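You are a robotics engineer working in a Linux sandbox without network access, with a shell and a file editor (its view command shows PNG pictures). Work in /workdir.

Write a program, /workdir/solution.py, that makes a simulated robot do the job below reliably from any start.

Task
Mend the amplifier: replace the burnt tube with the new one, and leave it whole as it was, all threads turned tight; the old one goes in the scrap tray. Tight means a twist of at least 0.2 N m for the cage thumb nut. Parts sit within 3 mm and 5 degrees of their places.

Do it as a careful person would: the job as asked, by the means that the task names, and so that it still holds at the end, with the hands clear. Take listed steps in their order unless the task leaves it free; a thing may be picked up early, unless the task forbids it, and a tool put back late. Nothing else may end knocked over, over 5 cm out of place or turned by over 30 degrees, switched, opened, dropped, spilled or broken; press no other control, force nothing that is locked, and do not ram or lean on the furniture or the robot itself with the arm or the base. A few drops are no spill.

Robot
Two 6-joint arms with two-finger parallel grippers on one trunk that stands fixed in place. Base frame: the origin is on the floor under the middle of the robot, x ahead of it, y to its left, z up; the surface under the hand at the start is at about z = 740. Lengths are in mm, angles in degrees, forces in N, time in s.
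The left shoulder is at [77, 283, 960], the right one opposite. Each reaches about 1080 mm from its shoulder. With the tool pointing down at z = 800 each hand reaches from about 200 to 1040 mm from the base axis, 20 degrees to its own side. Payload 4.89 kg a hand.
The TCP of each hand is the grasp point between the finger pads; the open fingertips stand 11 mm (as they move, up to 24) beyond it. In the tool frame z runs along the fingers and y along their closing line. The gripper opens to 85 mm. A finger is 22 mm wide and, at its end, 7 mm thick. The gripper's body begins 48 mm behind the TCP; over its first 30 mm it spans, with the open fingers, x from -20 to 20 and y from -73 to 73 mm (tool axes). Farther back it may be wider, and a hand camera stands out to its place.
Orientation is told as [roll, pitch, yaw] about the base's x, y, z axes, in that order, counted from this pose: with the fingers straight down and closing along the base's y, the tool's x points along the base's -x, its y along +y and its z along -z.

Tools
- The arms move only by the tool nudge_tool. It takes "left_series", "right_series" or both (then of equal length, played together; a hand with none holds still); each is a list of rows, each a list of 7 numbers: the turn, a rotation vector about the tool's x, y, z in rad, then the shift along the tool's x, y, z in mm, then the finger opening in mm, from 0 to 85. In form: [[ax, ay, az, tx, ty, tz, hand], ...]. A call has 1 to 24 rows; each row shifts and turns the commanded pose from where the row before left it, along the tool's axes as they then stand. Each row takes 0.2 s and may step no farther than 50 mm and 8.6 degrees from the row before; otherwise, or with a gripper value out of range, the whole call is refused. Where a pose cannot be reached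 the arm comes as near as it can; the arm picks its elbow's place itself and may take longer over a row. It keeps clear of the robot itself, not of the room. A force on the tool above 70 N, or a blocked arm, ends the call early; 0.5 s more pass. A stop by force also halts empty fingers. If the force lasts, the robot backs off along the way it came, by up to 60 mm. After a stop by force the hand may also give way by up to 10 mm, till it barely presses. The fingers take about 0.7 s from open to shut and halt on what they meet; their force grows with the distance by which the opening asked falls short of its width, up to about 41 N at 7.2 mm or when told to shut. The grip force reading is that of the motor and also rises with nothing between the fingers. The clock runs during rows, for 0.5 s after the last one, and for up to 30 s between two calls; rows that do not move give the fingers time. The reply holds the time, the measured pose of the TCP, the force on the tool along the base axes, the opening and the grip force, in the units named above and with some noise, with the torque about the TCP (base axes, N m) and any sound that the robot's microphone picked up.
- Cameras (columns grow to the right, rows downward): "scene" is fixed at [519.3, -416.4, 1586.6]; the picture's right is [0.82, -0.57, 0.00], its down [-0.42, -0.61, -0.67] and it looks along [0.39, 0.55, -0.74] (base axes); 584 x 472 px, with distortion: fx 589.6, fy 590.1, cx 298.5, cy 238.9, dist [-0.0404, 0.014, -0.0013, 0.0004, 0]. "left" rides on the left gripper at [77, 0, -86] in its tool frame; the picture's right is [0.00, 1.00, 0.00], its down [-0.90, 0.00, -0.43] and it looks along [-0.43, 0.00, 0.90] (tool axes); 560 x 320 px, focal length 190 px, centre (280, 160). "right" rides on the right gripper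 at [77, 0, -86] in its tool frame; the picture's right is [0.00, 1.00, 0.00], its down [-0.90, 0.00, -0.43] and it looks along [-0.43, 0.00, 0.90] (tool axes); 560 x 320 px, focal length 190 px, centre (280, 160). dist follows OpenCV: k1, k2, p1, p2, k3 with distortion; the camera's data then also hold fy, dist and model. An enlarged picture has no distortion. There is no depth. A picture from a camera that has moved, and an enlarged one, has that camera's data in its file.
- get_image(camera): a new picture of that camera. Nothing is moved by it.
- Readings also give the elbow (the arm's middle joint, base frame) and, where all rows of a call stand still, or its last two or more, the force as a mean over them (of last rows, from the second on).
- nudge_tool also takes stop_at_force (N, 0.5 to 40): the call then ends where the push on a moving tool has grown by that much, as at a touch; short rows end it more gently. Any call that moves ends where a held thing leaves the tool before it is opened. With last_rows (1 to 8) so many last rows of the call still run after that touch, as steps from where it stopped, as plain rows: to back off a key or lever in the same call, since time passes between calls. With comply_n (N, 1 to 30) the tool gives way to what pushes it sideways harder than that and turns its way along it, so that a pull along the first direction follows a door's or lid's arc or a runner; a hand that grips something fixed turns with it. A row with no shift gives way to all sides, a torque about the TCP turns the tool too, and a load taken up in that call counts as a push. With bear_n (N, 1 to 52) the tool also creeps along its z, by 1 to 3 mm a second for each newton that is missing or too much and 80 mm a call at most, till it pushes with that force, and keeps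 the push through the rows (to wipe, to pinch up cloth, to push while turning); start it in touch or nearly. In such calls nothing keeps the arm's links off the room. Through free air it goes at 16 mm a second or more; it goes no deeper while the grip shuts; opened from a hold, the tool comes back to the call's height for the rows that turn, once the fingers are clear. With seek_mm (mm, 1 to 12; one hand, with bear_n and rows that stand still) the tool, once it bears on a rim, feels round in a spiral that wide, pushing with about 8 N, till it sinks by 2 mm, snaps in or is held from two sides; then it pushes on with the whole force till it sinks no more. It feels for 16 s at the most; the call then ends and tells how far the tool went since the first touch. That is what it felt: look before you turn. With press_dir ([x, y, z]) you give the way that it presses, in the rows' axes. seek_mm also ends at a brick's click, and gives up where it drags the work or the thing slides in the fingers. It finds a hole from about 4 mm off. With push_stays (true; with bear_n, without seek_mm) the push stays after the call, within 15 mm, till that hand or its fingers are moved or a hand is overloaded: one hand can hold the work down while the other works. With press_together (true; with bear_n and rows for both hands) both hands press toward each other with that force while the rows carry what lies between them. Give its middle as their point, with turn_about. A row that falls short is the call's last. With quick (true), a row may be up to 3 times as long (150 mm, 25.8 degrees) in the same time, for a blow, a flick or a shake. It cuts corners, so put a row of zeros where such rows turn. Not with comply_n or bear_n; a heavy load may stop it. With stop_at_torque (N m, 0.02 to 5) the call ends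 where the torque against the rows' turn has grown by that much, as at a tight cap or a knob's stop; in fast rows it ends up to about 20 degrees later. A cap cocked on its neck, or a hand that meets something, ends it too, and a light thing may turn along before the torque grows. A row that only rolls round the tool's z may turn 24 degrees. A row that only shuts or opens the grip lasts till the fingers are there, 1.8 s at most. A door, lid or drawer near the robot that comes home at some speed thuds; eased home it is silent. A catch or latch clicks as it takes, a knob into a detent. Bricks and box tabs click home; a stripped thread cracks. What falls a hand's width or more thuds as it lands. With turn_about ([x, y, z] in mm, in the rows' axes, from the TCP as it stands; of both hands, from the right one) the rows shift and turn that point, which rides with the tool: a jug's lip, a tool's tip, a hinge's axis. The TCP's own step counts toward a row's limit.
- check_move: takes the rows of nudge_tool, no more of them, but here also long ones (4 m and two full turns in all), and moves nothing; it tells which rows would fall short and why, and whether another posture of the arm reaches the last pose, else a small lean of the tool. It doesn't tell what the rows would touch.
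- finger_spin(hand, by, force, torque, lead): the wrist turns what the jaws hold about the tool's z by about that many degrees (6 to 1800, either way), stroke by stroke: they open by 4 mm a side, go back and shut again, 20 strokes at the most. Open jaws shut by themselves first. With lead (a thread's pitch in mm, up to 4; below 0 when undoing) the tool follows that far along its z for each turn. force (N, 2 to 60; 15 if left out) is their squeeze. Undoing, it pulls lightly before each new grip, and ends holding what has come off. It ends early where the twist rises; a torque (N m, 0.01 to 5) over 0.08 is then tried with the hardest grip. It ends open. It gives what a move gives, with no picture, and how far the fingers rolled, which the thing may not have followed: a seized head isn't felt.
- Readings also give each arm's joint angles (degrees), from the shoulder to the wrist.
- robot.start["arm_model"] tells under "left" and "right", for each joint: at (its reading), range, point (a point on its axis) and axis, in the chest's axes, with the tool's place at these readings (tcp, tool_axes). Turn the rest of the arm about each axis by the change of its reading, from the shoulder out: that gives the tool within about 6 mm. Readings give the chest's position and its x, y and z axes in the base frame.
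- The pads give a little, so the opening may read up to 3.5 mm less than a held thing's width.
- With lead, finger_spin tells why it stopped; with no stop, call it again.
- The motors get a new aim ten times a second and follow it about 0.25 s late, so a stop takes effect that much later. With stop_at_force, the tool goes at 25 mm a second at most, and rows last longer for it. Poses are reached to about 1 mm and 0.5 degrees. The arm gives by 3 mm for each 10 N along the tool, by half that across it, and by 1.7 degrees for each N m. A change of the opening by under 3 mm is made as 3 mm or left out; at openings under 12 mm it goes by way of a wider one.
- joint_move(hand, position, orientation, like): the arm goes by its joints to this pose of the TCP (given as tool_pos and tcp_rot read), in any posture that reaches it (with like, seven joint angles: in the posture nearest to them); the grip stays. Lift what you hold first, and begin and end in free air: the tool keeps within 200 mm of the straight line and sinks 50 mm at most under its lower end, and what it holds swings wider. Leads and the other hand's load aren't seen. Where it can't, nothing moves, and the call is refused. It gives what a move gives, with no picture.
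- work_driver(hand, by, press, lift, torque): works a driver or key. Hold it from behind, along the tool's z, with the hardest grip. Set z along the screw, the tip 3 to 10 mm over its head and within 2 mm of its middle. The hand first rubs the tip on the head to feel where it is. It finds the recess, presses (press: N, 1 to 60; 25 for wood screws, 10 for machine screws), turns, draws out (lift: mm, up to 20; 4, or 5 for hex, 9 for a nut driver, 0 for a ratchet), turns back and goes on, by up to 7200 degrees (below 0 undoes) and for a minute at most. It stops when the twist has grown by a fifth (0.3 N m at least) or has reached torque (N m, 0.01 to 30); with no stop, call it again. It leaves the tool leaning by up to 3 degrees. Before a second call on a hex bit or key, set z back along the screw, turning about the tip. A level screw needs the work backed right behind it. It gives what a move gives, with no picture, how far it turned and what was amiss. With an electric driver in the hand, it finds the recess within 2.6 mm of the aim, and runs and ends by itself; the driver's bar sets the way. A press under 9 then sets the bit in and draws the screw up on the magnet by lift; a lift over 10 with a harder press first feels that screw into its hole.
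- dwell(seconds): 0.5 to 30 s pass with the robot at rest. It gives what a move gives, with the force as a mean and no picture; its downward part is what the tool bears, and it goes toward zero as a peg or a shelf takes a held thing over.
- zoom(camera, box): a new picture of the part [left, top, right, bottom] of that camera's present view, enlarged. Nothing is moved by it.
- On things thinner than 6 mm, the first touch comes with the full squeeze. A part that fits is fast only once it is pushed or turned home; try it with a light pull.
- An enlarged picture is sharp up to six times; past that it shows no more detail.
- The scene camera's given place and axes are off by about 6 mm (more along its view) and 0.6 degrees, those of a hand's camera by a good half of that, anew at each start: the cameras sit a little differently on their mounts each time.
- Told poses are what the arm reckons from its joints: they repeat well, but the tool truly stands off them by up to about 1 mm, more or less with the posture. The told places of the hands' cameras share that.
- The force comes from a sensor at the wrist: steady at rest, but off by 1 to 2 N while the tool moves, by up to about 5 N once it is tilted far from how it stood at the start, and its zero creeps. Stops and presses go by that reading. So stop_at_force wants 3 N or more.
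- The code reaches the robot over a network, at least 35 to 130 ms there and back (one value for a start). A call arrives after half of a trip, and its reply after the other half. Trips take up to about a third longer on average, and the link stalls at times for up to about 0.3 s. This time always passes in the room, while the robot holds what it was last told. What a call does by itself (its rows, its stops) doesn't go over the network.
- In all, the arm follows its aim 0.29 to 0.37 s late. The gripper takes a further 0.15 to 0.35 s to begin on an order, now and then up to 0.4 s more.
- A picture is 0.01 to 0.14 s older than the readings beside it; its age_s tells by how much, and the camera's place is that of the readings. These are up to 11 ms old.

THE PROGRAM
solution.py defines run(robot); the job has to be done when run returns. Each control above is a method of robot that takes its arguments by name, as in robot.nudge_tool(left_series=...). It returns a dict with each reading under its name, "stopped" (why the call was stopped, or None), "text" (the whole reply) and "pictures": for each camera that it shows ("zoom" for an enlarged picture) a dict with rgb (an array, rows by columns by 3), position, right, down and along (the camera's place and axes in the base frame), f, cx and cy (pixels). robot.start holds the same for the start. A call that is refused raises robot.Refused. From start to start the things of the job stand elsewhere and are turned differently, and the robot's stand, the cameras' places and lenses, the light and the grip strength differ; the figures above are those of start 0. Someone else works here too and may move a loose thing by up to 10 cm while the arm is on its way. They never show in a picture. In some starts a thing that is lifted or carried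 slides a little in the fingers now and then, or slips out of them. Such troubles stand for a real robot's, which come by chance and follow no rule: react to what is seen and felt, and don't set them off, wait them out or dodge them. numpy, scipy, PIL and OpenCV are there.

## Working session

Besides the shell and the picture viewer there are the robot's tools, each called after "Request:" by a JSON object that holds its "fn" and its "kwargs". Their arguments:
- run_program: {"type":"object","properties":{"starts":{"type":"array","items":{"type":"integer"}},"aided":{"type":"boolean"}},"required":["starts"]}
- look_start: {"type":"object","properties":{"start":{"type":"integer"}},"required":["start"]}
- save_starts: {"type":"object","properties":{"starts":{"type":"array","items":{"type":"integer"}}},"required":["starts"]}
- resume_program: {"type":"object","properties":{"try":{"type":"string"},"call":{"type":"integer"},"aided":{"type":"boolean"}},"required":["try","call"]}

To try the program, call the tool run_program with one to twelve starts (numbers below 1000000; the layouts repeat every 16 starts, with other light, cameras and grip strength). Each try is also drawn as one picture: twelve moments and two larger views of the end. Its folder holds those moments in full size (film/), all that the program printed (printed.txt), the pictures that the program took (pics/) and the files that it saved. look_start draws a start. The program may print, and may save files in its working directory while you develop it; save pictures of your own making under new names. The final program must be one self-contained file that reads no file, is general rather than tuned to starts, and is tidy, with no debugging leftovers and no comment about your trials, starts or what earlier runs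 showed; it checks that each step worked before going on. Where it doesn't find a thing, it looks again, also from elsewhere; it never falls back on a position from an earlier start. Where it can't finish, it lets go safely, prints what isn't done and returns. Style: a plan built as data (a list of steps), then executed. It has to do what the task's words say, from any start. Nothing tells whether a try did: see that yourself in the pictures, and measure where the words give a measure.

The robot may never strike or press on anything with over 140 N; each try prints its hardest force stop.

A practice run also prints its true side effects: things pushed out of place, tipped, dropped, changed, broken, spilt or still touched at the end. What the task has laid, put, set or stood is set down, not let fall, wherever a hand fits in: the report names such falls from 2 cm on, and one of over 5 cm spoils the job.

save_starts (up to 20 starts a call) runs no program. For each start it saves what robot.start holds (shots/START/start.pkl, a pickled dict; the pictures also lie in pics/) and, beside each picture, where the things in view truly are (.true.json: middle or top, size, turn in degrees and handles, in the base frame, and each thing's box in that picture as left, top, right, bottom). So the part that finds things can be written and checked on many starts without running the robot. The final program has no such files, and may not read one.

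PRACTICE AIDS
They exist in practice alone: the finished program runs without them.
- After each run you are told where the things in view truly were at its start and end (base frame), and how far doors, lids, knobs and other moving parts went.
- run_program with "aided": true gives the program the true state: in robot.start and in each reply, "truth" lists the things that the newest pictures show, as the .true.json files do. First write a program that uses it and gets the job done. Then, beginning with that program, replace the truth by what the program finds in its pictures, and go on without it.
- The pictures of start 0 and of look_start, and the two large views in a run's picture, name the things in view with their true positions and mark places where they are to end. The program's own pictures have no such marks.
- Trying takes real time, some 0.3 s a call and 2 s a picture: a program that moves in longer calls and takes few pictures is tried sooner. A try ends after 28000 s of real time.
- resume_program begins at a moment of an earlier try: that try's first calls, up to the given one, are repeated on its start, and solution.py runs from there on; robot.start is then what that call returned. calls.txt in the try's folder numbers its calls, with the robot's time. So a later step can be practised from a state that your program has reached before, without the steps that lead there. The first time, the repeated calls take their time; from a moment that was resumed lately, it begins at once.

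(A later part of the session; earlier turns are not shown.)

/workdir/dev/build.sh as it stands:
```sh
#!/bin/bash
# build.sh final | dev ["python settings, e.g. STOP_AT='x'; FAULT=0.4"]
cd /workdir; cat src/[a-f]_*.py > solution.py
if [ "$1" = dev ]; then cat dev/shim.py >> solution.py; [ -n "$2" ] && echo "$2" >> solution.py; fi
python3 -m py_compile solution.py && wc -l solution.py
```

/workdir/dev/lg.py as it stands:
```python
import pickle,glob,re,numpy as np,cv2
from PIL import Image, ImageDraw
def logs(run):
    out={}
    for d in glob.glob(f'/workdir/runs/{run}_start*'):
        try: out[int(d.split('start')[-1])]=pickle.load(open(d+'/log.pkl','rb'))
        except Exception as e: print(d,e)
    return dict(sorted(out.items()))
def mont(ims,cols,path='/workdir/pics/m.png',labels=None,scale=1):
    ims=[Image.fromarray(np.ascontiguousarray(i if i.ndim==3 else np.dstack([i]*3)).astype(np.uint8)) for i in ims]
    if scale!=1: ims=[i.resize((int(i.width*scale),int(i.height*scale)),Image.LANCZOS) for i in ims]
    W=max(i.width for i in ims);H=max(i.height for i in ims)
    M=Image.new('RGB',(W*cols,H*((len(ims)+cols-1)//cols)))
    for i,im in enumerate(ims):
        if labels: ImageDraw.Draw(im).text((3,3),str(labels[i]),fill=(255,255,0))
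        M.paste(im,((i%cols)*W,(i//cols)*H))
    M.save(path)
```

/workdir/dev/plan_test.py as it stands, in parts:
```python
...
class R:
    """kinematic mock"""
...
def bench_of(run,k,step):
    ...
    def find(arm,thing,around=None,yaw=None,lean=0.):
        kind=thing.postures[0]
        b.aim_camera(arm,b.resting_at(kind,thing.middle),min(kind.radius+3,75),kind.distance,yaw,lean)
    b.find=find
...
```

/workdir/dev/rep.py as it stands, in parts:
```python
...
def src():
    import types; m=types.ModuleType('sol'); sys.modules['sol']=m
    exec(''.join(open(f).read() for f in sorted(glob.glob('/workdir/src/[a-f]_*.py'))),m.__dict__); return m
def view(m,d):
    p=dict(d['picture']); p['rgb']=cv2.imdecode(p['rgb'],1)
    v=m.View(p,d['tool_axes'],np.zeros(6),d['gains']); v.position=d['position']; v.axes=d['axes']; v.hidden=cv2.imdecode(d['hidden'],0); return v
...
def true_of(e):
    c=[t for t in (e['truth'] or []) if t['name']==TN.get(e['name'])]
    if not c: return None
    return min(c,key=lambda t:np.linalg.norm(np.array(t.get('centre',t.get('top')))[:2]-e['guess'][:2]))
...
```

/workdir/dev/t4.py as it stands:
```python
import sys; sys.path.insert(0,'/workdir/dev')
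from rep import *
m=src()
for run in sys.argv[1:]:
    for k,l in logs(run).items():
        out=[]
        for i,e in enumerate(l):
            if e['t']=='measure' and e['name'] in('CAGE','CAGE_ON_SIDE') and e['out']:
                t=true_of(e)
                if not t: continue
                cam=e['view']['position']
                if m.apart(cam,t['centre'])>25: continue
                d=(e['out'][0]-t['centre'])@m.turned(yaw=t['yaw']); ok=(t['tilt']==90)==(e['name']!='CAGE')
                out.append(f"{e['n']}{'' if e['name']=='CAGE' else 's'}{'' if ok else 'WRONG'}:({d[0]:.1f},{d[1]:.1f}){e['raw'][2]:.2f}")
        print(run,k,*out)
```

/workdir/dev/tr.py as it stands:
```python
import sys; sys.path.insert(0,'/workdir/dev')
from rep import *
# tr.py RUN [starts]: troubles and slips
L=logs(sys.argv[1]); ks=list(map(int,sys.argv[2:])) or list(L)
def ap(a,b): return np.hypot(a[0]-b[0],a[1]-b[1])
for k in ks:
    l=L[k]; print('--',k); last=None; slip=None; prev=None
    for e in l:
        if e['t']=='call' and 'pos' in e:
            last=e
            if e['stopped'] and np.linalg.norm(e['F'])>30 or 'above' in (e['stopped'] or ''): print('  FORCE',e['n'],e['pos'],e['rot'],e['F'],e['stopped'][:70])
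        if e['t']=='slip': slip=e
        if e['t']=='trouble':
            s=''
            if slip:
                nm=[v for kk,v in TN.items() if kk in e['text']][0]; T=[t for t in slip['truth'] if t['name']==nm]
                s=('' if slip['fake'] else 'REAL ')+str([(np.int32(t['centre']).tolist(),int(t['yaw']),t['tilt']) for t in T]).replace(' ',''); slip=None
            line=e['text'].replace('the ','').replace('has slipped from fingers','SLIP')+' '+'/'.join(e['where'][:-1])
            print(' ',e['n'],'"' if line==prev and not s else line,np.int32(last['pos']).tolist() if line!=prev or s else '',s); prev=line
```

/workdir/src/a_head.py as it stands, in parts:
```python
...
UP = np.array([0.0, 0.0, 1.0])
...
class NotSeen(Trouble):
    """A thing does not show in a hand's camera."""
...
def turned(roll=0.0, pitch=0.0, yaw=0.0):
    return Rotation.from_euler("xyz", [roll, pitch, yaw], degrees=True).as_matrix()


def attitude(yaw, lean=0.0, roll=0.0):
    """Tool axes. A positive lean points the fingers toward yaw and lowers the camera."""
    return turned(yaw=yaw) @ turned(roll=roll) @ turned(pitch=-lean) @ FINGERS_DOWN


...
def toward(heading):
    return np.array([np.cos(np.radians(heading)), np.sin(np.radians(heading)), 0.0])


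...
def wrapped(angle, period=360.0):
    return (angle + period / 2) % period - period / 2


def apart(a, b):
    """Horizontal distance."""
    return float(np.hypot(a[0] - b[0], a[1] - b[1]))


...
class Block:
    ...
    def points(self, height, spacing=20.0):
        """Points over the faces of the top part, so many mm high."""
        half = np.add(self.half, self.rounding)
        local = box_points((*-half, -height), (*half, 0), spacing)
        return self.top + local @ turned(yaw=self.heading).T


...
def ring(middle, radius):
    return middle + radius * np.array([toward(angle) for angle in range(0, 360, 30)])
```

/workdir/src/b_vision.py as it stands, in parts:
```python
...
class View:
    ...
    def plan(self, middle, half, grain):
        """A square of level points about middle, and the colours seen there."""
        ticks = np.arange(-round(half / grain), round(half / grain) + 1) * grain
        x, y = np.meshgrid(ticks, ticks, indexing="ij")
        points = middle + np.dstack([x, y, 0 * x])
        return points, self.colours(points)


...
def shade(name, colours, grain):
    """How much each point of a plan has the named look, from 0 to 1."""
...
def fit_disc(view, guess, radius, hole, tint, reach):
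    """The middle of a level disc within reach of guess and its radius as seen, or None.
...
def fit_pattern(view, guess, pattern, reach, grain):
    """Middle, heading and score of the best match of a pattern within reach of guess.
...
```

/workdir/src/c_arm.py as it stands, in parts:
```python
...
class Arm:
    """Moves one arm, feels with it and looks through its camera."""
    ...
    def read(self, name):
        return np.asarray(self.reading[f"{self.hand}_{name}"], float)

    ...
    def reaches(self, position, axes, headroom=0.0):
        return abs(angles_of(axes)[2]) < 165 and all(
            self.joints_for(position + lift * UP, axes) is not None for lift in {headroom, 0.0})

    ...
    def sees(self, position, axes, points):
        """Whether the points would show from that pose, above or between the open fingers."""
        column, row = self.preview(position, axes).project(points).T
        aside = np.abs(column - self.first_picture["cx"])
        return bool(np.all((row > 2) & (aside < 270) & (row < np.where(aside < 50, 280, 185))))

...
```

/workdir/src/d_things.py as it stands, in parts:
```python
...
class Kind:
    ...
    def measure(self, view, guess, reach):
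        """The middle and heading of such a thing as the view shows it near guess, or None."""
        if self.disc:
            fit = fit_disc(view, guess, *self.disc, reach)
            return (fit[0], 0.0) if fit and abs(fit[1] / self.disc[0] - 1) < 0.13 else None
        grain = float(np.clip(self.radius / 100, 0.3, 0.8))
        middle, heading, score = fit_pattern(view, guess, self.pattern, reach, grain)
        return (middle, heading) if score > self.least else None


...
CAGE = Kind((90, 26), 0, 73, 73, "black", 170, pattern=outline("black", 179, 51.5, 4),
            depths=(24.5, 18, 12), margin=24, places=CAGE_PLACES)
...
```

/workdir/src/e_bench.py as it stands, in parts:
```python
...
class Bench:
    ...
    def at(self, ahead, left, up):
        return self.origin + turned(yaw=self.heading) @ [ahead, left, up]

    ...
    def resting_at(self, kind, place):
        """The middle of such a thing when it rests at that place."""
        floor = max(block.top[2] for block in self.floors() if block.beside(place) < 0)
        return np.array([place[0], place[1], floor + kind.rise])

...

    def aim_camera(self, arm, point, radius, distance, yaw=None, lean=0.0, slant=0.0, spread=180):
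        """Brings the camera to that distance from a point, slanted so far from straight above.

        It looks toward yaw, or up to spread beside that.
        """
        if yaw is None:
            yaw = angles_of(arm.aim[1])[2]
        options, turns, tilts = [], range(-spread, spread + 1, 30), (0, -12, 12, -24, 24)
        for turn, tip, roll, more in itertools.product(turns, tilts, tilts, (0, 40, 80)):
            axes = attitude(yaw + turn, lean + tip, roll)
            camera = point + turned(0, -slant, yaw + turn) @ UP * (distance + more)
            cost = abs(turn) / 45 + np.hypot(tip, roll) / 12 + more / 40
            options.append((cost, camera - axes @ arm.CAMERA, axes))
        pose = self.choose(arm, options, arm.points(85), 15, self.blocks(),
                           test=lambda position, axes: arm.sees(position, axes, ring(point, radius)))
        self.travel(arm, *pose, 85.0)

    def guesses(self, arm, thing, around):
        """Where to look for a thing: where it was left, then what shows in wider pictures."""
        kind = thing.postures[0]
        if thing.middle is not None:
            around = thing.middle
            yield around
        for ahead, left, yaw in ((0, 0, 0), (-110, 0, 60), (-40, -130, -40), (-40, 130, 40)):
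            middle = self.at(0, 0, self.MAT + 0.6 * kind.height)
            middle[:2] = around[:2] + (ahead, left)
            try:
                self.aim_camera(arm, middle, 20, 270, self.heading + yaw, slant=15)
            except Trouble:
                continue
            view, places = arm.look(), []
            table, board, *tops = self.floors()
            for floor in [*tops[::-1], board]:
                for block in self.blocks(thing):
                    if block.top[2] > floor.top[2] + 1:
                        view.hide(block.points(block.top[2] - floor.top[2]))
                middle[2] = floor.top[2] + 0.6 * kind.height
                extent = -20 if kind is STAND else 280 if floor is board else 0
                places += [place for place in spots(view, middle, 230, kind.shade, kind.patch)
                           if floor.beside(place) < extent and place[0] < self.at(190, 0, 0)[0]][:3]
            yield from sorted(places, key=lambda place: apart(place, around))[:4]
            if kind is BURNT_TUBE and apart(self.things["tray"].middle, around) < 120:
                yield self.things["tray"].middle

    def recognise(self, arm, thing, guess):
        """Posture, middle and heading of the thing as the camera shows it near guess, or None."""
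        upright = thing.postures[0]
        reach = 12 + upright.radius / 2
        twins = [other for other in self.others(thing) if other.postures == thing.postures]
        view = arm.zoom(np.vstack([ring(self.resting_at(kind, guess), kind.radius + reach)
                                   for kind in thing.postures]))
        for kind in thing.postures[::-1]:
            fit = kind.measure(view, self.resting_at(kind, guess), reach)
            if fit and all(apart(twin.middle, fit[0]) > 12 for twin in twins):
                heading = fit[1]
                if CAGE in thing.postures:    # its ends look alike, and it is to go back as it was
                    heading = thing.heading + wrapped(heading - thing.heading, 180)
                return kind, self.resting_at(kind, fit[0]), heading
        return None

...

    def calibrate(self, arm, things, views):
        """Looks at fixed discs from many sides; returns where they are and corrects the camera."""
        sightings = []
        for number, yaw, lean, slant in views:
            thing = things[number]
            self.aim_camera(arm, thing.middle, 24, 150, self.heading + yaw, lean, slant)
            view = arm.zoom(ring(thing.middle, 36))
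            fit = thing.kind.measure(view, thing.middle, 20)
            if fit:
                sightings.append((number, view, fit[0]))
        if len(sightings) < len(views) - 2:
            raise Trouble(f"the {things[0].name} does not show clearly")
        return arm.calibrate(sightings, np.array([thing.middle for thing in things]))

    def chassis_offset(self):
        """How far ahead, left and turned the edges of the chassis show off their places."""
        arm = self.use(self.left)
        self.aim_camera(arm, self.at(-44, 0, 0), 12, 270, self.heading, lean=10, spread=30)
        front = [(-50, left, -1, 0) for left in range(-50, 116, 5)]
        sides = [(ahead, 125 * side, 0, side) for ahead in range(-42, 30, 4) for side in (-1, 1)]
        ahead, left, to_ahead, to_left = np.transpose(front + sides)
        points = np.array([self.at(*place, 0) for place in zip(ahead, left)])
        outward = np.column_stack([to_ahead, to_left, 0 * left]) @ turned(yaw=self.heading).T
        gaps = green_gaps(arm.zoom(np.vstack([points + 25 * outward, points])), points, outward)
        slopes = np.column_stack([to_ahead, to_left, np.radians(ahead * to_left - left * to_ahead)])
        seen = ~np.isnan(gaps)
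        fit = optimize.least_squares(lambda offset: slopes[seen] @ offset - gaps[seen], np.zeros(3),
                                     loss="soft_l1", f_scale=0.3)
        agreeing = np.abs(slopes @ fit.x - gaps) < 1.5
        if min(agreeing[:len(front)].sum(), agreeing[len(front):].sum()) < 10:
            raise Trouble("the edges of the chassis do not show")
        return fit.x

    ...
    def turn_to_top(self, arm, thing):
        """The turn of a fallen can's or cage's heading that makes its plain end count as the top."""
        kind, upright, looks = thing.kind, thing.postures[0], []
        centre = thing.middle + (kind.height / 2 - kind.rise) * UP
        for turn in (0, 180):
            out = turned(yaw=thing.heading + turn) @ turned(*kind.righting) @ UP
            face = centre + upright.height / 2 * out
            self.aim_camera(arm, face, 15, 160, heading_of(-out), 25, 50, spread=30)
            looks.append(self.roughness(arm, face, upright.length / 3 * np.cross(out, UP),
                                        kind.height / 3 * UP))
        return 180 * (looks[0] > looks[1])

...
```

View /workdir/pics/m.png

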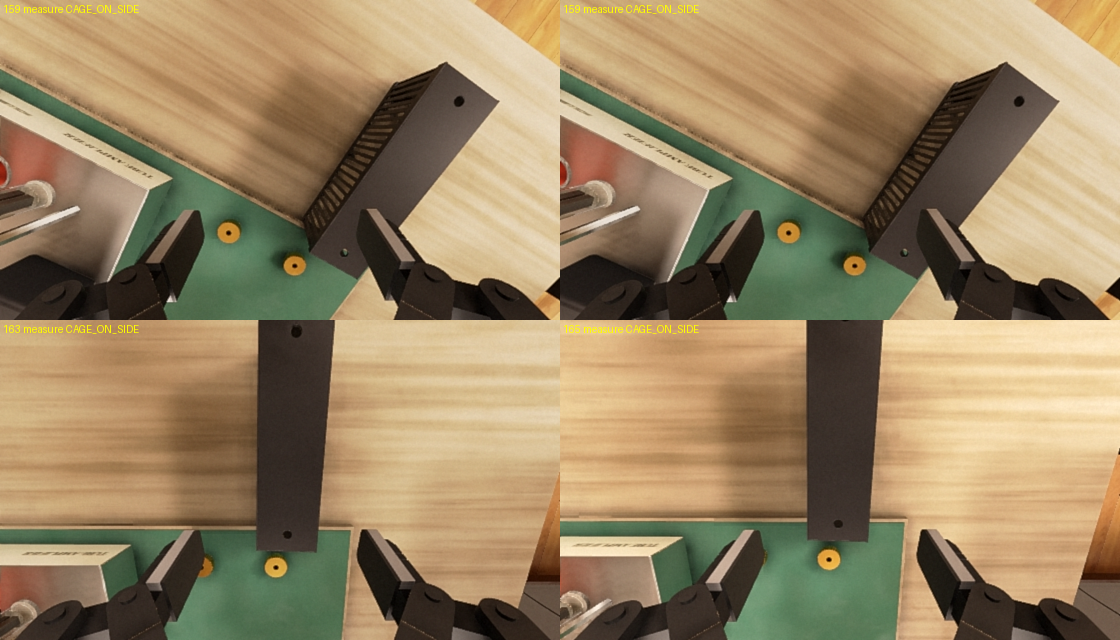

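```bash
cd /workdir; python3 - <<'E'
def sub(a,b):
    global s
    assert s.count(a)==1,a
    s=s.replace(a,b)
p='src/d_things.py'; s=open(p).read()
sub('''        """The middle and heading of such a thing as the view shows it near guess, or None."""
        if self.disc:
            fit = fit_disc(view, guess, *self.disc, reach)
            return (fit[0], 0.0) if fit and abs(fit[1] / self.disc[0] - 1) < 0.13 else None
        grain = float(np.clip(self.radius / 100, 0.3, 0.8))
        middle, heading, score = fit_pattern(view, guess, self.pattern, reach, grain)
        return (middle, heading) if score > self.least else None
''','''        """Middle, heading and score of such a thing as the view shows it near guess, or None."""
        if self.disc:
            fit = fit_disc(view, guess, *self.disc, reach)
            return (fit[0], 0.0, self.least) if fit and abs(fit[1] / self.disc[0] - 1) < 0.13 else None
        grain = float(np.clip(self.radius / 100, 0.3, 0.8))
        fit = fit_pattern(view, guess, self.pattern, reach, grain)
        return fit if fit[2] > self.least else None

    def extent(self, middle, heading, margin):
        """Points that have to be in a picture of it: all round its middle, and past both ends."""
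        end = (self.length / 2 + margin) * toward(heading)
        return np.vstack([ring(middle, min(self.radius, 60) + margin), middle + end, middle - end])
''')
open(p,'w').write(s)
p='src/e_bench.py'; s=open(p).read()
sub('''    def aim_camera(self, arm, point, radius, distance, yaw=None, lean=0.0, slant=0.0, spread=180):
        """Brings the camera to that distance from a point, slanted so far from straight above.
''','''    def aim_camera(self, arm, points, distance, yaw=None, lean=0.0, slant=0.0, spread=180):
        """Brings the camera to that distance from the points, slanted so far from straight above.
''')
sub("camera = point + turned(0, -slant, yaw + turn) @ UP * (distance + more)","camera = points.mean(0) + turned(0, -slant, yaw + turn) @ UP * (distance + more)")
sub("arm.sees(position, axes, ring(point, radius)))","arm.sees(position, axes, points))")
sub("self.aim_camera(arm, middle, 20, 270,","self.aim_camera(arm, ring(middle, 20), 270,")
sub("self.aim_camera(arm, thing.middle, 24, 150,","self.aim_camera(arm, ring(thing.middle, 24), 150,")
sub("self.aim_camera(arm, self.at(-44, 0, 0), 12, 270,","self.aim_camera(arm, ring(self.at(-44, 0, 0), 12), 270,")
sub("self.aim_camera(arm, face, 15, 160,","self.aim_camera(arm, ring(face, 15), 160,")
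a=s.index("        for kind in thing.postures[::-1]:"); b=s.index("    def calibrate(self, arm, things")
s=s[:a]+'''        fits = [(kind, *fit) for kind in thing.postures
                if (fit := kind.measure(view, self.resting_at(kind, guess), reach))
                and all(apart(twin.middle, fit[0]) > 12 for twin in twins)]
        if not fits:
            return None
        kind, middle, heading, _ = max(fits, key=lambda fit: fit[3])
        if upright is CAGE:    # its ends look alike, and it is to go back as it was
            heading = thing.heading + wrapped(heading - thing.heading, 180)
        return kind, self.resting_at(kind, middle), heading

    def find(self, arm, thing, around=None, yaw=None, lean=0.0):
        """Measures a loose thing from straight above, and searches for it where it has gone."""
        kind = thing.postures[0]
        for guess in self.guesses(arm, thing, around):
            point, heading = self.resting_at(kind, guess), thing.heading
            for _ in range(4):
                try:
                    self.aim_camera(arm, kind.extent(point, heading, 5), kind.distance, yaw, lean)
                except Trouble:
                    break
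                seen = self.recognise(arm, thing, point)
                if seen is None:
                    break
                aimed, point, heading = point, self.resting_at(kind, seen[1]), seen[2]
                centred = np.linalg.norm(point - aimed) < 5 + kind.width / 10
                if centred and (kind is not CAGE or arm.sees(*arm.pose, kind.extent(point, heading, 0))):
                    thing.kind, thing.middle, thing.heading = seen
                    return
        raise NotSeen(f"the {thing.name} is not to be seen")

'''+s[b:]
open(p,'w').write(s)
p='dev/plan_test.py'; s=open(p).read()
sub("b.aim_camera(arm,b.resting_at(kind,thing.middle),min(kind.radius+3,75),kind.distance,yaw,lean)","b.aim_camera(arm,kind.extent(b.resting_at(kind,thing.middle),thing.heading,5),kind.distance,yaw,lean)")
open(p,'w').write(s)
E
grep -n "aim_camera" src/*.py | cut -c1-150; grep -n "\.measure(" src/*.py | cut -c1-150
```

```text
src/e_bench.py:166:    def aim_camera(self, arm, points, distance, yaw=None, lean=0.0, slant=0.0, spread=180):
src/e_bench.py:193:                self.aim_camera(arm, ring(middle, 20), 270, self.heading + yaw, slant=15)
src/e_bench.py:234:                    self.aim_camera(arm, kind.extent(point, heading, 5), kind.distance, yaw, lean)
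src/e_bench.py:252:            self.aim_camera(arm, ring(thing.middle, 24), 150, self.heading + yaw, lean, slant)
src/e_bench.py:264:        self.aim_camera(arm, ring(self.at(-44, 0, 0), 12), 270, self.heading, lean=10, spread=30)
src/e_bench.py:503:            self.aim_camera(arm, ring(face, 15), 160, heading_of(-out), 25, 50, spread=30)
src/e_bench.py:218:                if (fit := kind.measure(view, self.resting_at(kind, guess), reach))
src/e_bench.py:254:            fit = thing.kind.measure(view, thing.middle, 20)
src/f_steps.py:23:            fit = NUT.measure(arm.zoom(ring(place, 38)), place, 22)
```

```bash
cd /workdir; timeout 560 python3 dev/plan_test.py > /tmp/pt.txt; grep -c "ok True False" /tmp/pt.txt; grep -c -E "unreachable|TROUBLE" /tmp/pt.txt; dev/build.sh dev "FAULT=0.7; FAULT_ROWS=(3,16); FAULT_ONLY=['cage','can']; NO_PUSH=True; FAULT_SEED=1"
```

```text
54
0
1565 solution.py
```

Request:
{"fn": "run_program", "kwargs": {"starts": [23,24,19,21,30,34,35,41], "aided": true}}

```text
start 23: the program ran to its end; ended at 1040 s after 414 calls; force stops 0; side effects: none; picture: runs/023_start23/film.png
truly, at the start (base frame, mm): black tube cage middle [870.0, 140.0, 836.0], turned -90.0 degrees; new tube middle [783.0, -3.0, 751.0], turned -92.0 degrees; red screening can middle [870.0, 140.0, 833.0], turned -90.0 degrees; cage thumb nut middle [870.0, 214.0, 879.0], turned -90.0 degrees; cage thumb nut middle [870.0, 66.0, 879.0], turned -90.0 degrees; amp scrap top [960.0, -150.0, 755.0], turned -90.0 degrees
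truly, at the end (base frame, mm): black tube cage middle [870.0, 140.0, 836.0], turned -90.0 degrees; red screening can middle [870.0, 140.0, 833.0], turned 150.0 degrees; cage thumb nut middle [870.0, 214.0, 879.0], turned 75.0 degrees; cage thumb nut middle [870.0, 66.0, 879.0], turned -161.0 degrees; burnt tube middle [962.0, -151.0, 766.0], turned 0.0 degrees; amp scrap top [960.0, -150.0, 755.0], turned -90.0 degrees
take off the cage: the cage has slipped from the fingers
take off the cage: the fingers met something on the way to the cage
put on the screening can: the can has slipped from the fingers
put on the cage: the cage has slipped from the fingers
put on the cage: the cage has slipped from the fingers
The amplifier is mended.

start 24: the program ran to its end; ended at 1309 s after 508 calls; force stops 0; side effects: none; picture: runs/023_start24/film.png
truly, at the start (base frame, mm): black tube cage middle [870.0, 140.0, 836.0], turned -90.0 degrees; new tube middle [887.0, -112.0, 762.0], turned -55.0 degrees; cage thumb nut middle [870.0, 214.0, 879.0], turned -90.0 degrees; cage thumb nut middle [870.0, 66.0, 879.0], turned -90.0 degrees; amp scrap top [960.0, -150.0, 755.0], turned -90.0 degrees
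truly, at the end (base frame, mm): black tube cage middle [864.0, 169.0, 847.0], turned -88.0 degrees; red screening can middle [870.0, 140.0, 833.0], turned -90.0 degrees; cage thumb nut middle [844.0, 431.0, 757.0], turned 153.0 degrees; cage thumb nut middle [846.0, 345.0, 757.0], turned 89.0 degrees; burnt tube middle [961.0, -150.0, 766.0], turned 0.0 degrees; amp scrap top [960.0, -150.0, 755.0], turned -90.0 degrees
take off the cage: the cage has slipped from the fingers
put on the cage: the cage has slipped from the fingers
put on the cage: no hand finds a way to take the cage
put on the cage: no hand finds a way to take the cage
put on the cage: no hand finds a way to take the cage
put on the cage: no hand finds a way to take the cage
put on the cage: no hand finds a way to take the cage
put on the cage: no hand finds a way to take the cage
put on the cage: no hand finds a way to take the cage
put on the cage: no hand finds a way to take the cage
put on the cage: no hand finds a way to take the cage
Not done: put on the cage; tighten the right nut; tighten the left nut; withdraw the hands

start 19: the program ran to its end; ended at 953 s after 382 calls; force stops 0; side effects: none; picture: runs/023_start19/film.png
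truly, at the start (base frame, mm): black tube cage middle [870.0, 190.0, 836.0], turned -90.0 degrees; new tube middle [829.0, 30.0, 762.0], turned -16.0 degrees; red screening can middle [870.0, 190.0, 833.0], turned -90.0 degrees; cage thumb nut middle [870.0, 264.0, 879.0], turned -90.0 degrees; cage thumb nut middle [870.0, 116.0, 879.0], turned -90.0 degrees; amp scrap top [960.0, -100.0, 755.0], turned -90.0 degrees
truly, at the end (base frame, mm): black tube cage middle [868.0, 191.0, 836.0], turned -90.0 degrees; red screening can middle [867.0, 190.0, 833.0], turned -90.0 degrees; cage thumb nut middle [868.0, 264.0, 879.0], turned -154.0 degrees; cage thumb nut middle [867.0, 116.0, 879.0], turned 132.0 degrees; burnt tube middle [956.0, -101.0, 766.0], turned 0.0 degrees; amp scrap top [960.0, -100.0, 755.0], turned -90.0 degrees
take off the cage: the cage has slipped from the fingers
put on the cage: the cage has slipped from the fingers
The amplifier is mended.

start 21: the program ran to its end; ended at 1008 s after 424 calls; force stops 0; side effects: none; picture: runs/023_start21/film.png
truly, at the start (base frame, mm): black tube cage middle [870.0, 140.0, 836.0], turned -90.0 degrees; new tube middle [881.0, -19.0, 762.0], turned 11.0 degrees; red screening can middle [870.0, 140.0, 833.0], turned -90.0 degrees; cage thumb nut middle [870.0, 214.0, 879.0], turned -90.0 degrees; cage thumb nut middle [870.0, 66.0, 879.0], turned -90.0 degrees; amp scrap top [960.0, -150.0, 755.0], turned -90.0 degrees
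truly, at the end (base frame, mm): black tube cage middle [867.0, 139.0, 836.0], turned -90.0 degrees; new tube middle [867.0, 140.0, 829.0], turned 174.0 degrees; red screening can middle [867.0, 140.0, 833.0], turned -95.0 degrees; cage thumb nut middle [867.0, 214.0, 879.0], turned -156.0 degrees; cage thumb nut middle [867.0, 66.0, 879.0], turned -171.0 degrees; burnt tube middle [959.0, -150.0, 766.0], turned 30.0 degrees; amp scrap top [960.0, -150.0, 755.0], turned -90.0 degrees
take off the screening can: the can has slipped from the fingers
take off the screening can: the left hand finds no room to get there
The amplifier is mended.

start 30: the program ran to its end; ended at 839 s after 319 calls; force stops 0; side effects: none; picture: runs/023_start30/film.png
truly, at the start (base frame, mm): black tube cage middle [870.0, 240.0, 836.0], turned -90.0 degrees; new tube middle [862.0, 73.0, 761.0], turned 61.0 degrees; red screening can middle [870.0, 240.0, 833.0], turned -90.0 degrees; cage thumb nut middle [870.0, 314.0, 879.0], turned -90.0 degrees; cage thumb nut middle [870.0, 166.0, 879.0], turned -90.0 degrees; amp scrap top [960.0, -50.0, 755.0], turned -90.0 degrees; amplifier chassis middle [895.0, 240.0, 818.0], turned -90.0 degrees
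truly, at the end (base frame, mm): black tube cage middle [870.0, 239.0, 836.0], turned -90.0 degrees; new tube middle [870.0, 240.0, 829.0], turned 171.0 degrees; red screening can middle [870.0, 240.0, 833.0], turned -90.0 degrees; cage thumb nut middle [870.0, 314.0, 879.0], turned -161.0 degrees; cage thumb nut middle [870.0, 166.0, 879.0], turned -158.0 degrees; burnt tube middle [960.0, -53.0, 765.0], turned 29.0 degrees; amp scrap top [960.0, -50.0, 755.0], turned -90.0 degrees
put on the cage: the cage has slipped from the fingers
The amplifier is mended.

start 34: the program ran to its end; ended at 781 s after 297 calls; force stops 0; side effects: none; picture: runs/023_start34/film.png
truly, at the start (base frame, mm): black tube cage middle [870.0, 140.0, 836.0], turned -90.0 degrees; new tube middle [861.0, -121.0, 762.0], turned 38.0 degrees; red screening can middle [870.0, 140.0, 833.0], turned -90.0 degrees; cage thumb nut middle [870.0, 214.0, 879.0], turned -90.0 degrees; cage thumb nut middle [870.0, 66.0, 879.0], turned -90.0 degrees; amp scrap top [960.0, -150.0, 755.0], turned -90.0 degrees
truly, at the end (base frame, mm): black tube cage middle [869.0, 141.0, 836.0], turned -90.0 degrees; new tube middle [869.0, 141.0, 829.0], turned -165.0 degrees; red screening can middle [869.0, 141.0, 833.0], turned -90.0 degrees; cage thumb nut middle [869.0, 215.0, 879.0], turned -157.0 degrees; cage thumb nut middle [868.0, 67.0, 879.0], turned -162.0 degrees; burnt tube middle [961.0, -151.0, 766.0], turned 0.0 degrees; amp scrap top [960.0, -150.0, 755.0], turned -90.0 degrees
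take off the cage: the cage has slipped from the fingers
take off the cage: the cage has slipped from the fingers
The amplifier is mended.

start 35: the program ran to its end; ended at 956 s after 392 calls; force stops 0; side effects: none; picture: runs/023_start35/film.png
truly, at the start (base frame, mm): black tube cage middle [870.0, 190.0, 836.0], turned -90.0 degrees; new tube middle [829.0, 29.0, 762.0], turned -16.0 degrees; red screening can middle [870.0, 190.0, 833.0], turned -90.0 degrees; cage thumb nut middle [870.0, 264.0, 879.0], turned -90.0 degrees; cage thumb nut middle [870.0, 116.0, 879.0], turned -90.0 degrees; amp scrap top [960.0, -100.0, 755.0], turned -90.0 degrees
truly, at the end (base frame, mm): black tube cage middle [871.0, 190.0, 836.0], turned -90.0 degrees; red screening can middle [870.0, 189.0, 833.0], turned 143.0 degrees; cage thumb nut middle [871.0, 263.0, 879.0], turned -156.0 degrees; cage thumb nut middle [870.0, 115.0, 879.0], turned -172.0 degrees; burnt tube middle [958.0, -99.0, 766.0], turned -30.0 degrees; amp scrap top [960.0, -101.0, 755.0], turned -90.0 degrees
put on the screening can: the can has slipped from the fingers
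put on the cage: the cage has slipped from the fingers
The amplifier is mended.

start 41: the program ran to its end; ended at 877 s after 333 calls; force stops 0; side effects: none; picture: runs/023_start41/film.png
truly, at the start (base frame, mm): black tube cage middle [870.0, 140.0, 836.0], turned -90.0 degrees; new tube middle [849.0, -121.0, 762.0], turned -64.0 degrees; red screening can middle [870.0, 140.0, 833.0], turned -90.0 degrees; cage thumb nut middle [870.0, 214.0, 879.0], turned -90.0 degrees; cage thumb nut middle [870.0, 66.0, 879.0], turned -90.0 degrees; amp scrap top [932.0, -85.0, 755.0], turned -84.0 degrees
truly, at the end (base frame, mm): black tube cage middle [871.0, 139.0, 836.0], turned -90.0 degrees; red screening can middle [870.0, 140.0, 833.0], turned -90.0 degrees; cage thumb nut middle [870.0, 214.0, 879.0], turned 144.0 degrees; cage thumb nut middle [870.0, 66.0, 879.0], turned 131.0 degrees; burnt tube middle [930.0, -86.0, 766.0], turned -30.0 degrees; amp scrap top [932.0, -85.0, 755.0], turned -84.0 degrees
put on the cage: the cage has slipped from the fingers
The amplifier is mended.
```

```bash
cd /workdir; python3 dev/tr.py 023 | cut -c1-200; python3 dev/t4.py 023; python3 dev/rep.py 023 24 | awk '/== put on the cage/,0' | cut -c1-200 | grep -E "^   " | sed -n 3,32p
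```

```text
-- 19
  118 cage SLIP take_off/park/set_down/travel [784, 296, 882] [([724,300,766],-91,90)]
  257 cage SLIP put_on_cage/feel_in/travel [808, 283, 965] [([728,250,766],-72,90)]
-- 21
  128 can SLIP take_off/park/set_down/travel [734, 177, 834] [([782,191,761],-100,76)]
  151 left hand finds no room to get there gather/stand_up/pick_slanted/pick [658, 45, 811] 
-- 23
  124 cage SLIP take_off/park/set_down/travel [762, 273, 863] [([696,271,766],-90,90)]
  133 fingers met something on way to cage gather/fetch/pick_anyhow/pick [696, 270, 826] 
  243 can SLIP put_on_can/feel_in/travel [785, 164, 871] [([738,164,754],-88,90)]
  306 cage SLIP put_on_cage/feel_in/travel [787, 271, 966] [([708,231,766],-59,90)]
  318 cage SLIP gather/fetch/park/set_down/travel [685, 371, 826] REAL [([697,304,766],-75,90)]
-- 24
  118 cage SLIP take_off/park/set_down/travel [755, 281, 844] [([755,286,776],-90,0)]
  219 cage SLIP put_on_cage/feel_in/travel [856, 155, 967] [([851,163,869],-95,40)]
  253 no hand finds a way to take cage gather [847, -5, 988] 
  284 "  
  318 "  
  350 "  
  377 "  
  408 "  
  440 "  
  471 "  
  506 "  
-- 30
  211 cage SLIP put_on_cage/feel_in/travel [765, 370, 882] [([710,368,766],-85,90)]
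-- 34
  117 cage SLIP take_off/park/set_down/travel [753, 282, 863] [([757,289,776],-87,0)]
  125 cage SLIP gather/fetch/park/set_down/travel [684, 371, 842] REAL [([686,360,776],-91,0)]
-- 35
  196 can SLIP put_on_can/feel_in/travel [802, 208, 891] [([769,199,754],-89,90)]
  258 cage SLIP put_on_cage/feel_in/travel [791, 285, 879] [([735,291,766],-91,90)]
-- 41
  219 cage SLIP put_on_cage/feel_in/travel [843, 171, 966] [([752,202,766],-95,90)]
023 19 122s:(-0.3,-0.0)0.76 131s:(0.4,0.0)0.79 149:(1.3,-0.4)0.55 157:(0.7,-0.3)0.67 250:(0.7,-0.3)0.50 263s:(1.0,-0.4)0.77 273s:(1.2,-0.7)0.66 291:(0.9,-1.0)0.57 293:(1.6,-0.6)0.53 299:(1.6,-0.6)0.52
023 21 266:(0.6,-0.2)0.79
023 23 130s:(-0.3,0.5)0.83 139s:(0.0,0.8)0.81 148s:(-0.2,0.4)0.79 164:(-0.3,-0.4)0.73 299:(-0.3,-0.4)0.72 312s:(-0.0,0.2)0.82 324s:(0.2,0.5)0.83 333s:(-0.2,0.9)0.79 349:(-0.7,0.1)0.78 354:(-0.1,-0.3)0.82
023 24 120:(0.1,0.9)0.53 129:(-1.0,0.0)0.74 212:(0.6,0.0)0.74
023 30 204:(0.1,0.2)0.73 215s:(1.5,0.2)0.73 224s:(0.3,0.8)0.75 240:(-1.1,1.6)0.75 246:(-0.4,1.2)0.76
023 34 119:(-0.1,0.4)0.59 127:(-0.4,0.4)0.80 129:(-0.4,0.4)0.80 138:(-0.6,0.5)0.76 231:(0.2,0.5)0.75
023 35 251:(1.5,0.6)0.80 262s:(1.3,-0.3)0.73 271s:(1.9,-0.5)0.78 289:(1.7,-0.2)0.57 291:(1.7,-0.2)0.53 296:(1.7,-0.2)0.55
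023 41 212:(-0.5,0.7)0.78 225s:(0.0,-0.2)0.73 234s:(-0.3,0.5)0.79 251:(-0.0,-0.5)0.71 256:(0.4,0.2)0.76
   SLIP
       black tube cage [851.0, 163.0, 869.0] -95.0 40
       new tube [870.0, 140.0, 829.0] -151.0 0
       red screening can [870.0, 140.0, 833.0] -90.0 0
       cage thumb nut [844.0, 431.0, 757.0] 153.0 0
       cage thumb nut [846.0, 345.0, 757.0] 89.0 0
       burnt tube [961.0, -150.0, 766.0] 0.0 90
       amp scrap [960.0, -150.0, 755.0] -90.0 None
       amplifier chassis [895.0, 140.0, 818.0] -90.0 0
       amplifier repair board [940.0, 140.0, 751.0] -90.0 0
       tube amplifier leaflet [1204.0, 184.0, 873.0] -89.0 0
       scrap tray [960.0, -150.0, 765.0] -90.0 0
   TROUBLE the cage has slipped from the fingers put_on_cage/feel_in/travel/check_hold
   measure CAGE [869.6 140.  873. ] -> [array([929.63, 129.61, 872.98]), np.float64(-86.5), np.float64(0.31)] NONE ([864.0, 169.0, 847.0], -88.0, 19)
   measure CAGE_ON_SIDE [869.6 140.  852. ] -> [array([928.83, 119.21, 851.98]), np.float64(-88.5), np.float64(0.25)] NONE ([864.0, 169.0, 847.0], -88.0, 19)
   spots black [array([865., 262.])]
   spots black [array([886., 295.])]
   measure CAGE [865.1 261.5 873. ] -> [array([901.13, 228.71, 872.98]), np.float64(-120.0), np.float64(0.25)] NONE ([864.0, 169.0, 847.0], -88.0, 19)
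   measure CAGE_ON_SIDE [865.1 261.5 852. ] -> [array([906.73, 213.51, 851.98]), np.float64(-120.5), np.float64(0.25)] NONE ([864.0, 169.0, 847.0], -88.0, 19)
   measure CAGE [886.1 294.5 824. ] -> [array([945.33, 272.11, 823.98]), np.float64(-89.5), np.float64(0.25)] NONE ([864.0, 169.0, 847.0], -88.0, 19)
   measure CAGE_ON_SIDE [886.1 294.5 803. ] -> [array([885.33, 270.51, 802.98]), np.float64(-120.5), np.float64(0.2)] NONE ([864.0, 169.0, 847.0], -88.0, 19)
   spots black [array([847., 236.])]
   spots black [array([889., 296.])]
   measure CAGE [846.6 236.  873. ] -> [array([904.23, 191.21, 872.98]), np.float64(-120.5), np.float64(0.25)] NONE ([864.0, 169.0, 847.0], -88.0, 19)
   measure CAGE_ON_SIDE [846.6 236.  852. ] -> [array([900.23, 181.61, 851.98]), np.float64(-120.5), np.float64(0.26)] NONE ([864.0, 169.0, 847.0], -88.0, 19)
   measure CAGE [888.6 296.  824. ] -> [array([947.03, 272.01, 823.98]), np.float64(-91.0), np.float64(0.25)] NONE ([864.0, 169.0, 847.0], -88.0, 19)
   measure CAGE_ON_SIDE [888.6 296.  803. ] -> [array([919.83, 253.61, 802.98]), np.float64(-120.5), np.float64(0.2)] NONE ([864.0, 169.0, 847.0], -88.0, 19)
   spots black [array([878.,   7.])]
   spots black [array([894.,  -5.])]
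   measure CAGE [894.1  -5.  824. ] -> [array([874.93,  19.81, 823.98]), np.float64(-160.0), np.float64(0.26)] NONE ([864.0, 169.0, 847.0], -88.0, 19)
```

View /workdir/runs/023_start24/film.png

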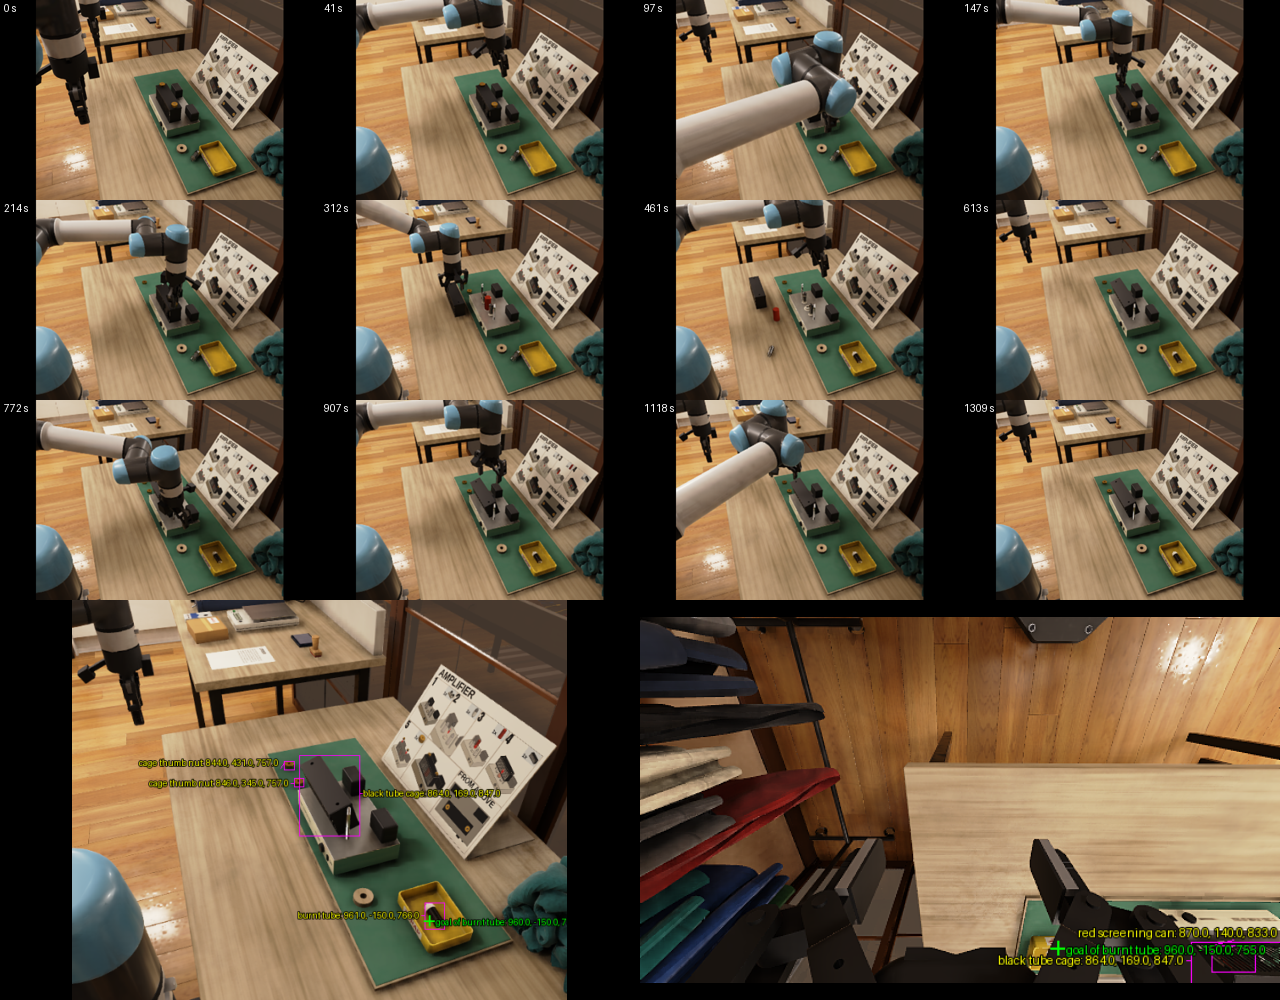

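```bash
cd /workdir; python3 dev/rep.py 023 24 219 228 | cut -c1-200 | grep -v "^       "; python3 dev/rep.py 023 23 130 134 | cut -c1-200 | grep -v "^       "; cat > dev/t5.py <<'E'
import sys; sys.path.insert(0,'/workdir/dev')
from rep import *
m=src(); ims=[]
for run,k,n in (('023',19,250),('023',35,291),('023',24,226),('023',24,234)):
    e=[e for e in logs(run)[k] if e['t']=='measure' and e['n']>=n][0]; v=view(m,e['view']); ims.append(cv2.resize(np.array(v.picture['rgb']),(560,320)))
mont(ims,2)
E
python3 dev/t5.py
```

```text
   SLIP
   TROUBLE the cage has slipped from the fingers put_on_cage/feel_in/travel/check_hold
220 553.5 l [24] [868.9, 140.8, 913.4] [0.2, 0.3, 75.2] F [0.7, 0.3, -0.1] T 0.0 w 76.3  
221 555.0 l [4] [869.7, 139.9, 905.5] [0.2, 0.3, 90.2] F [0.4, 0.8, 0.0] T 0.01 w 76.3  
222 557.1 l [9, 5] [869.7, 139.9, 886.3] [0.4, 0.3, 90.1] F [-0.3, 0.7, 1.1] T 0.01 w 76.9 stopped in row 7 (left hand): the force on the tool changed  
223 558.2 l [2] [869.7, 140.3, 903.8] [-0.3, 0.0, 90.1] F [0.3, 0.6, -0.3] T 0.0 w 76.3  
224 560.6 l [8] [869.2, 197.4, 982.5] [-0.5, 11.9, 90.0] F [0.1, 0.9, -0.4] T 0.0 w 85.1  
   measure CAGE [869.6 140.  873. ] -> [array([929.63, 129.61, 872.98]), np.float64(-86.5), np.float64(0.31)] NONE ([864.0, 169.0, 847.0], -88.0, 19)
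   measure CAGE_ON_SIDE [869.6 140.  852. ] -> [array([928.83, 119.21, 851.98]), np.float64(-88.5), np.float64(0.25)] NONE ([864.0, 169.0, 847.0], -88.0, 19)
226 565.8 l [17] [876.7, 140.2, 969.6] [-0.1, -0.4, 0.0] F [0.3, 1.0, -0.2] T 0.01 w 85.1  
   spots black [array([865., 262.])]
   spots black [array([886., 295.])]
228 569.5 l [13] [893.7, 311.5, 983.2] [-0.3, 11.9, 59.9] F [-0.6, 0.3, 0.0] T 0.02 w 85.1  
   measure CAGE [696.5 269.7 812.3] -> [array([689.31, 260.89, 812.25]), np.float64(-90.0), np.float64(0.43)] NONE ([696.0, 271.0, 766.0], -90.0, 90)
   measure CAGE_ON_SIDE [696.5 269.7 791.3] -> [array([696.51, 271.29, 791.25]), np.float64(-90.0), np.float64(0.83)] ok ([696.0, 271.0, 766.0], -90.0, 90)
131 338.8 l [17] [697.0, 271.5, 826.3] [-0.1, 0.3, 90.1] F [0.5, -1.0, 0.4] T 0.02 w 85.2  
132 340.9 l [9, 5] [697.1, 271.5, 802.8] [0.0, 0.2, 90.1] F [0.1, -0.5, 1.1] T 0.03 w 85.2 stopped in row 8 (left hand): the force on the tool changed  
133 342.0 l [2] [696.1, 270.8, 826.4] [-0.4, -0.1, 90.1] F [0.2, -0.2, -0.5] T 0.01 w 85.2  
   TROUBLE the fingers met something on the way to the cage gather/fetch/pick_anyhow/pick/grasp
134 344.5 l [9] [725.0, 320.8, 881.9] [-0.2, 11.7, 60.2] F [0.5, -0.1, 0.6] T 0.0 w 85.2  
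```

View /workdir/pics/m.png

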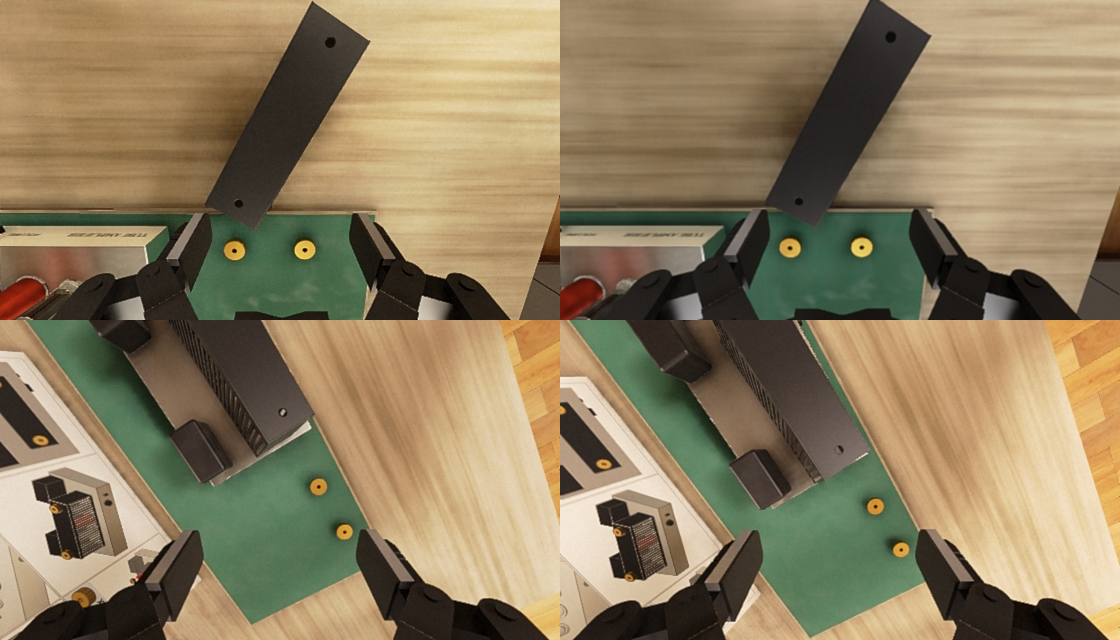

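```bash
cd /workdir; cat > dev/t5.py <<'E'
import sys; sys.path.insert(0,'/workdir/dev')
from plan_test import *
ims=[]
for run,k,n in (('023',19,250),('023',24,120),('022',20,220),('017',14,262)):
    e=[e for e in logs(run)[k] if e['t']=='measure' and e['n']>=n and e['name']=='CAGE'][0]; v=view(m,e['view'])
    pts,col=v.plan(e['guess'],150,1.0); b=m.shade('black',col,1.0)
    g=np.log(col[...,1]+6); seen=col[...,0]>0
    print(e['raw'][1:],np.exp(np.percentile(g[seen],70)),col[150,150].round(),true_of(e)['centre'],true_of(e)['tilt'])
    ims+= [np.clip(col,0,255).astype(np.uint8),np.dstack([b*255]*3).astype(np.uint8)]
mont(ims,4)
a=m.Arm(R(0),'left')
for x in (828,842,856,870,884): print(x,max(z for z in range(850,1200,5) if a.reaches(np.array([x,140.,z]),m.attitude(90))))
E
python3 dev/t5.py
```

```text
(-30.0, 0.5034763216972351) 156.19885 [44. 41. 37.] [703.0, 450.0, 776.0] 0
(-89.5, 0.5292277932167053) 182.15878 [73. 68. 66.] [755.0, 286.0, 776.0] 0
(-89.0, 0.5056813955307007) 119.548645 [33. 30. 30.] [748.0, 288.0, 776.0] 0
(-90.0, 0.6194801926612854) 179.53961 [46. 44. 45.] [695.0, 470.0, 776.0] 0
828 1110
842 1085
856 1060
870 1030
884 995
```

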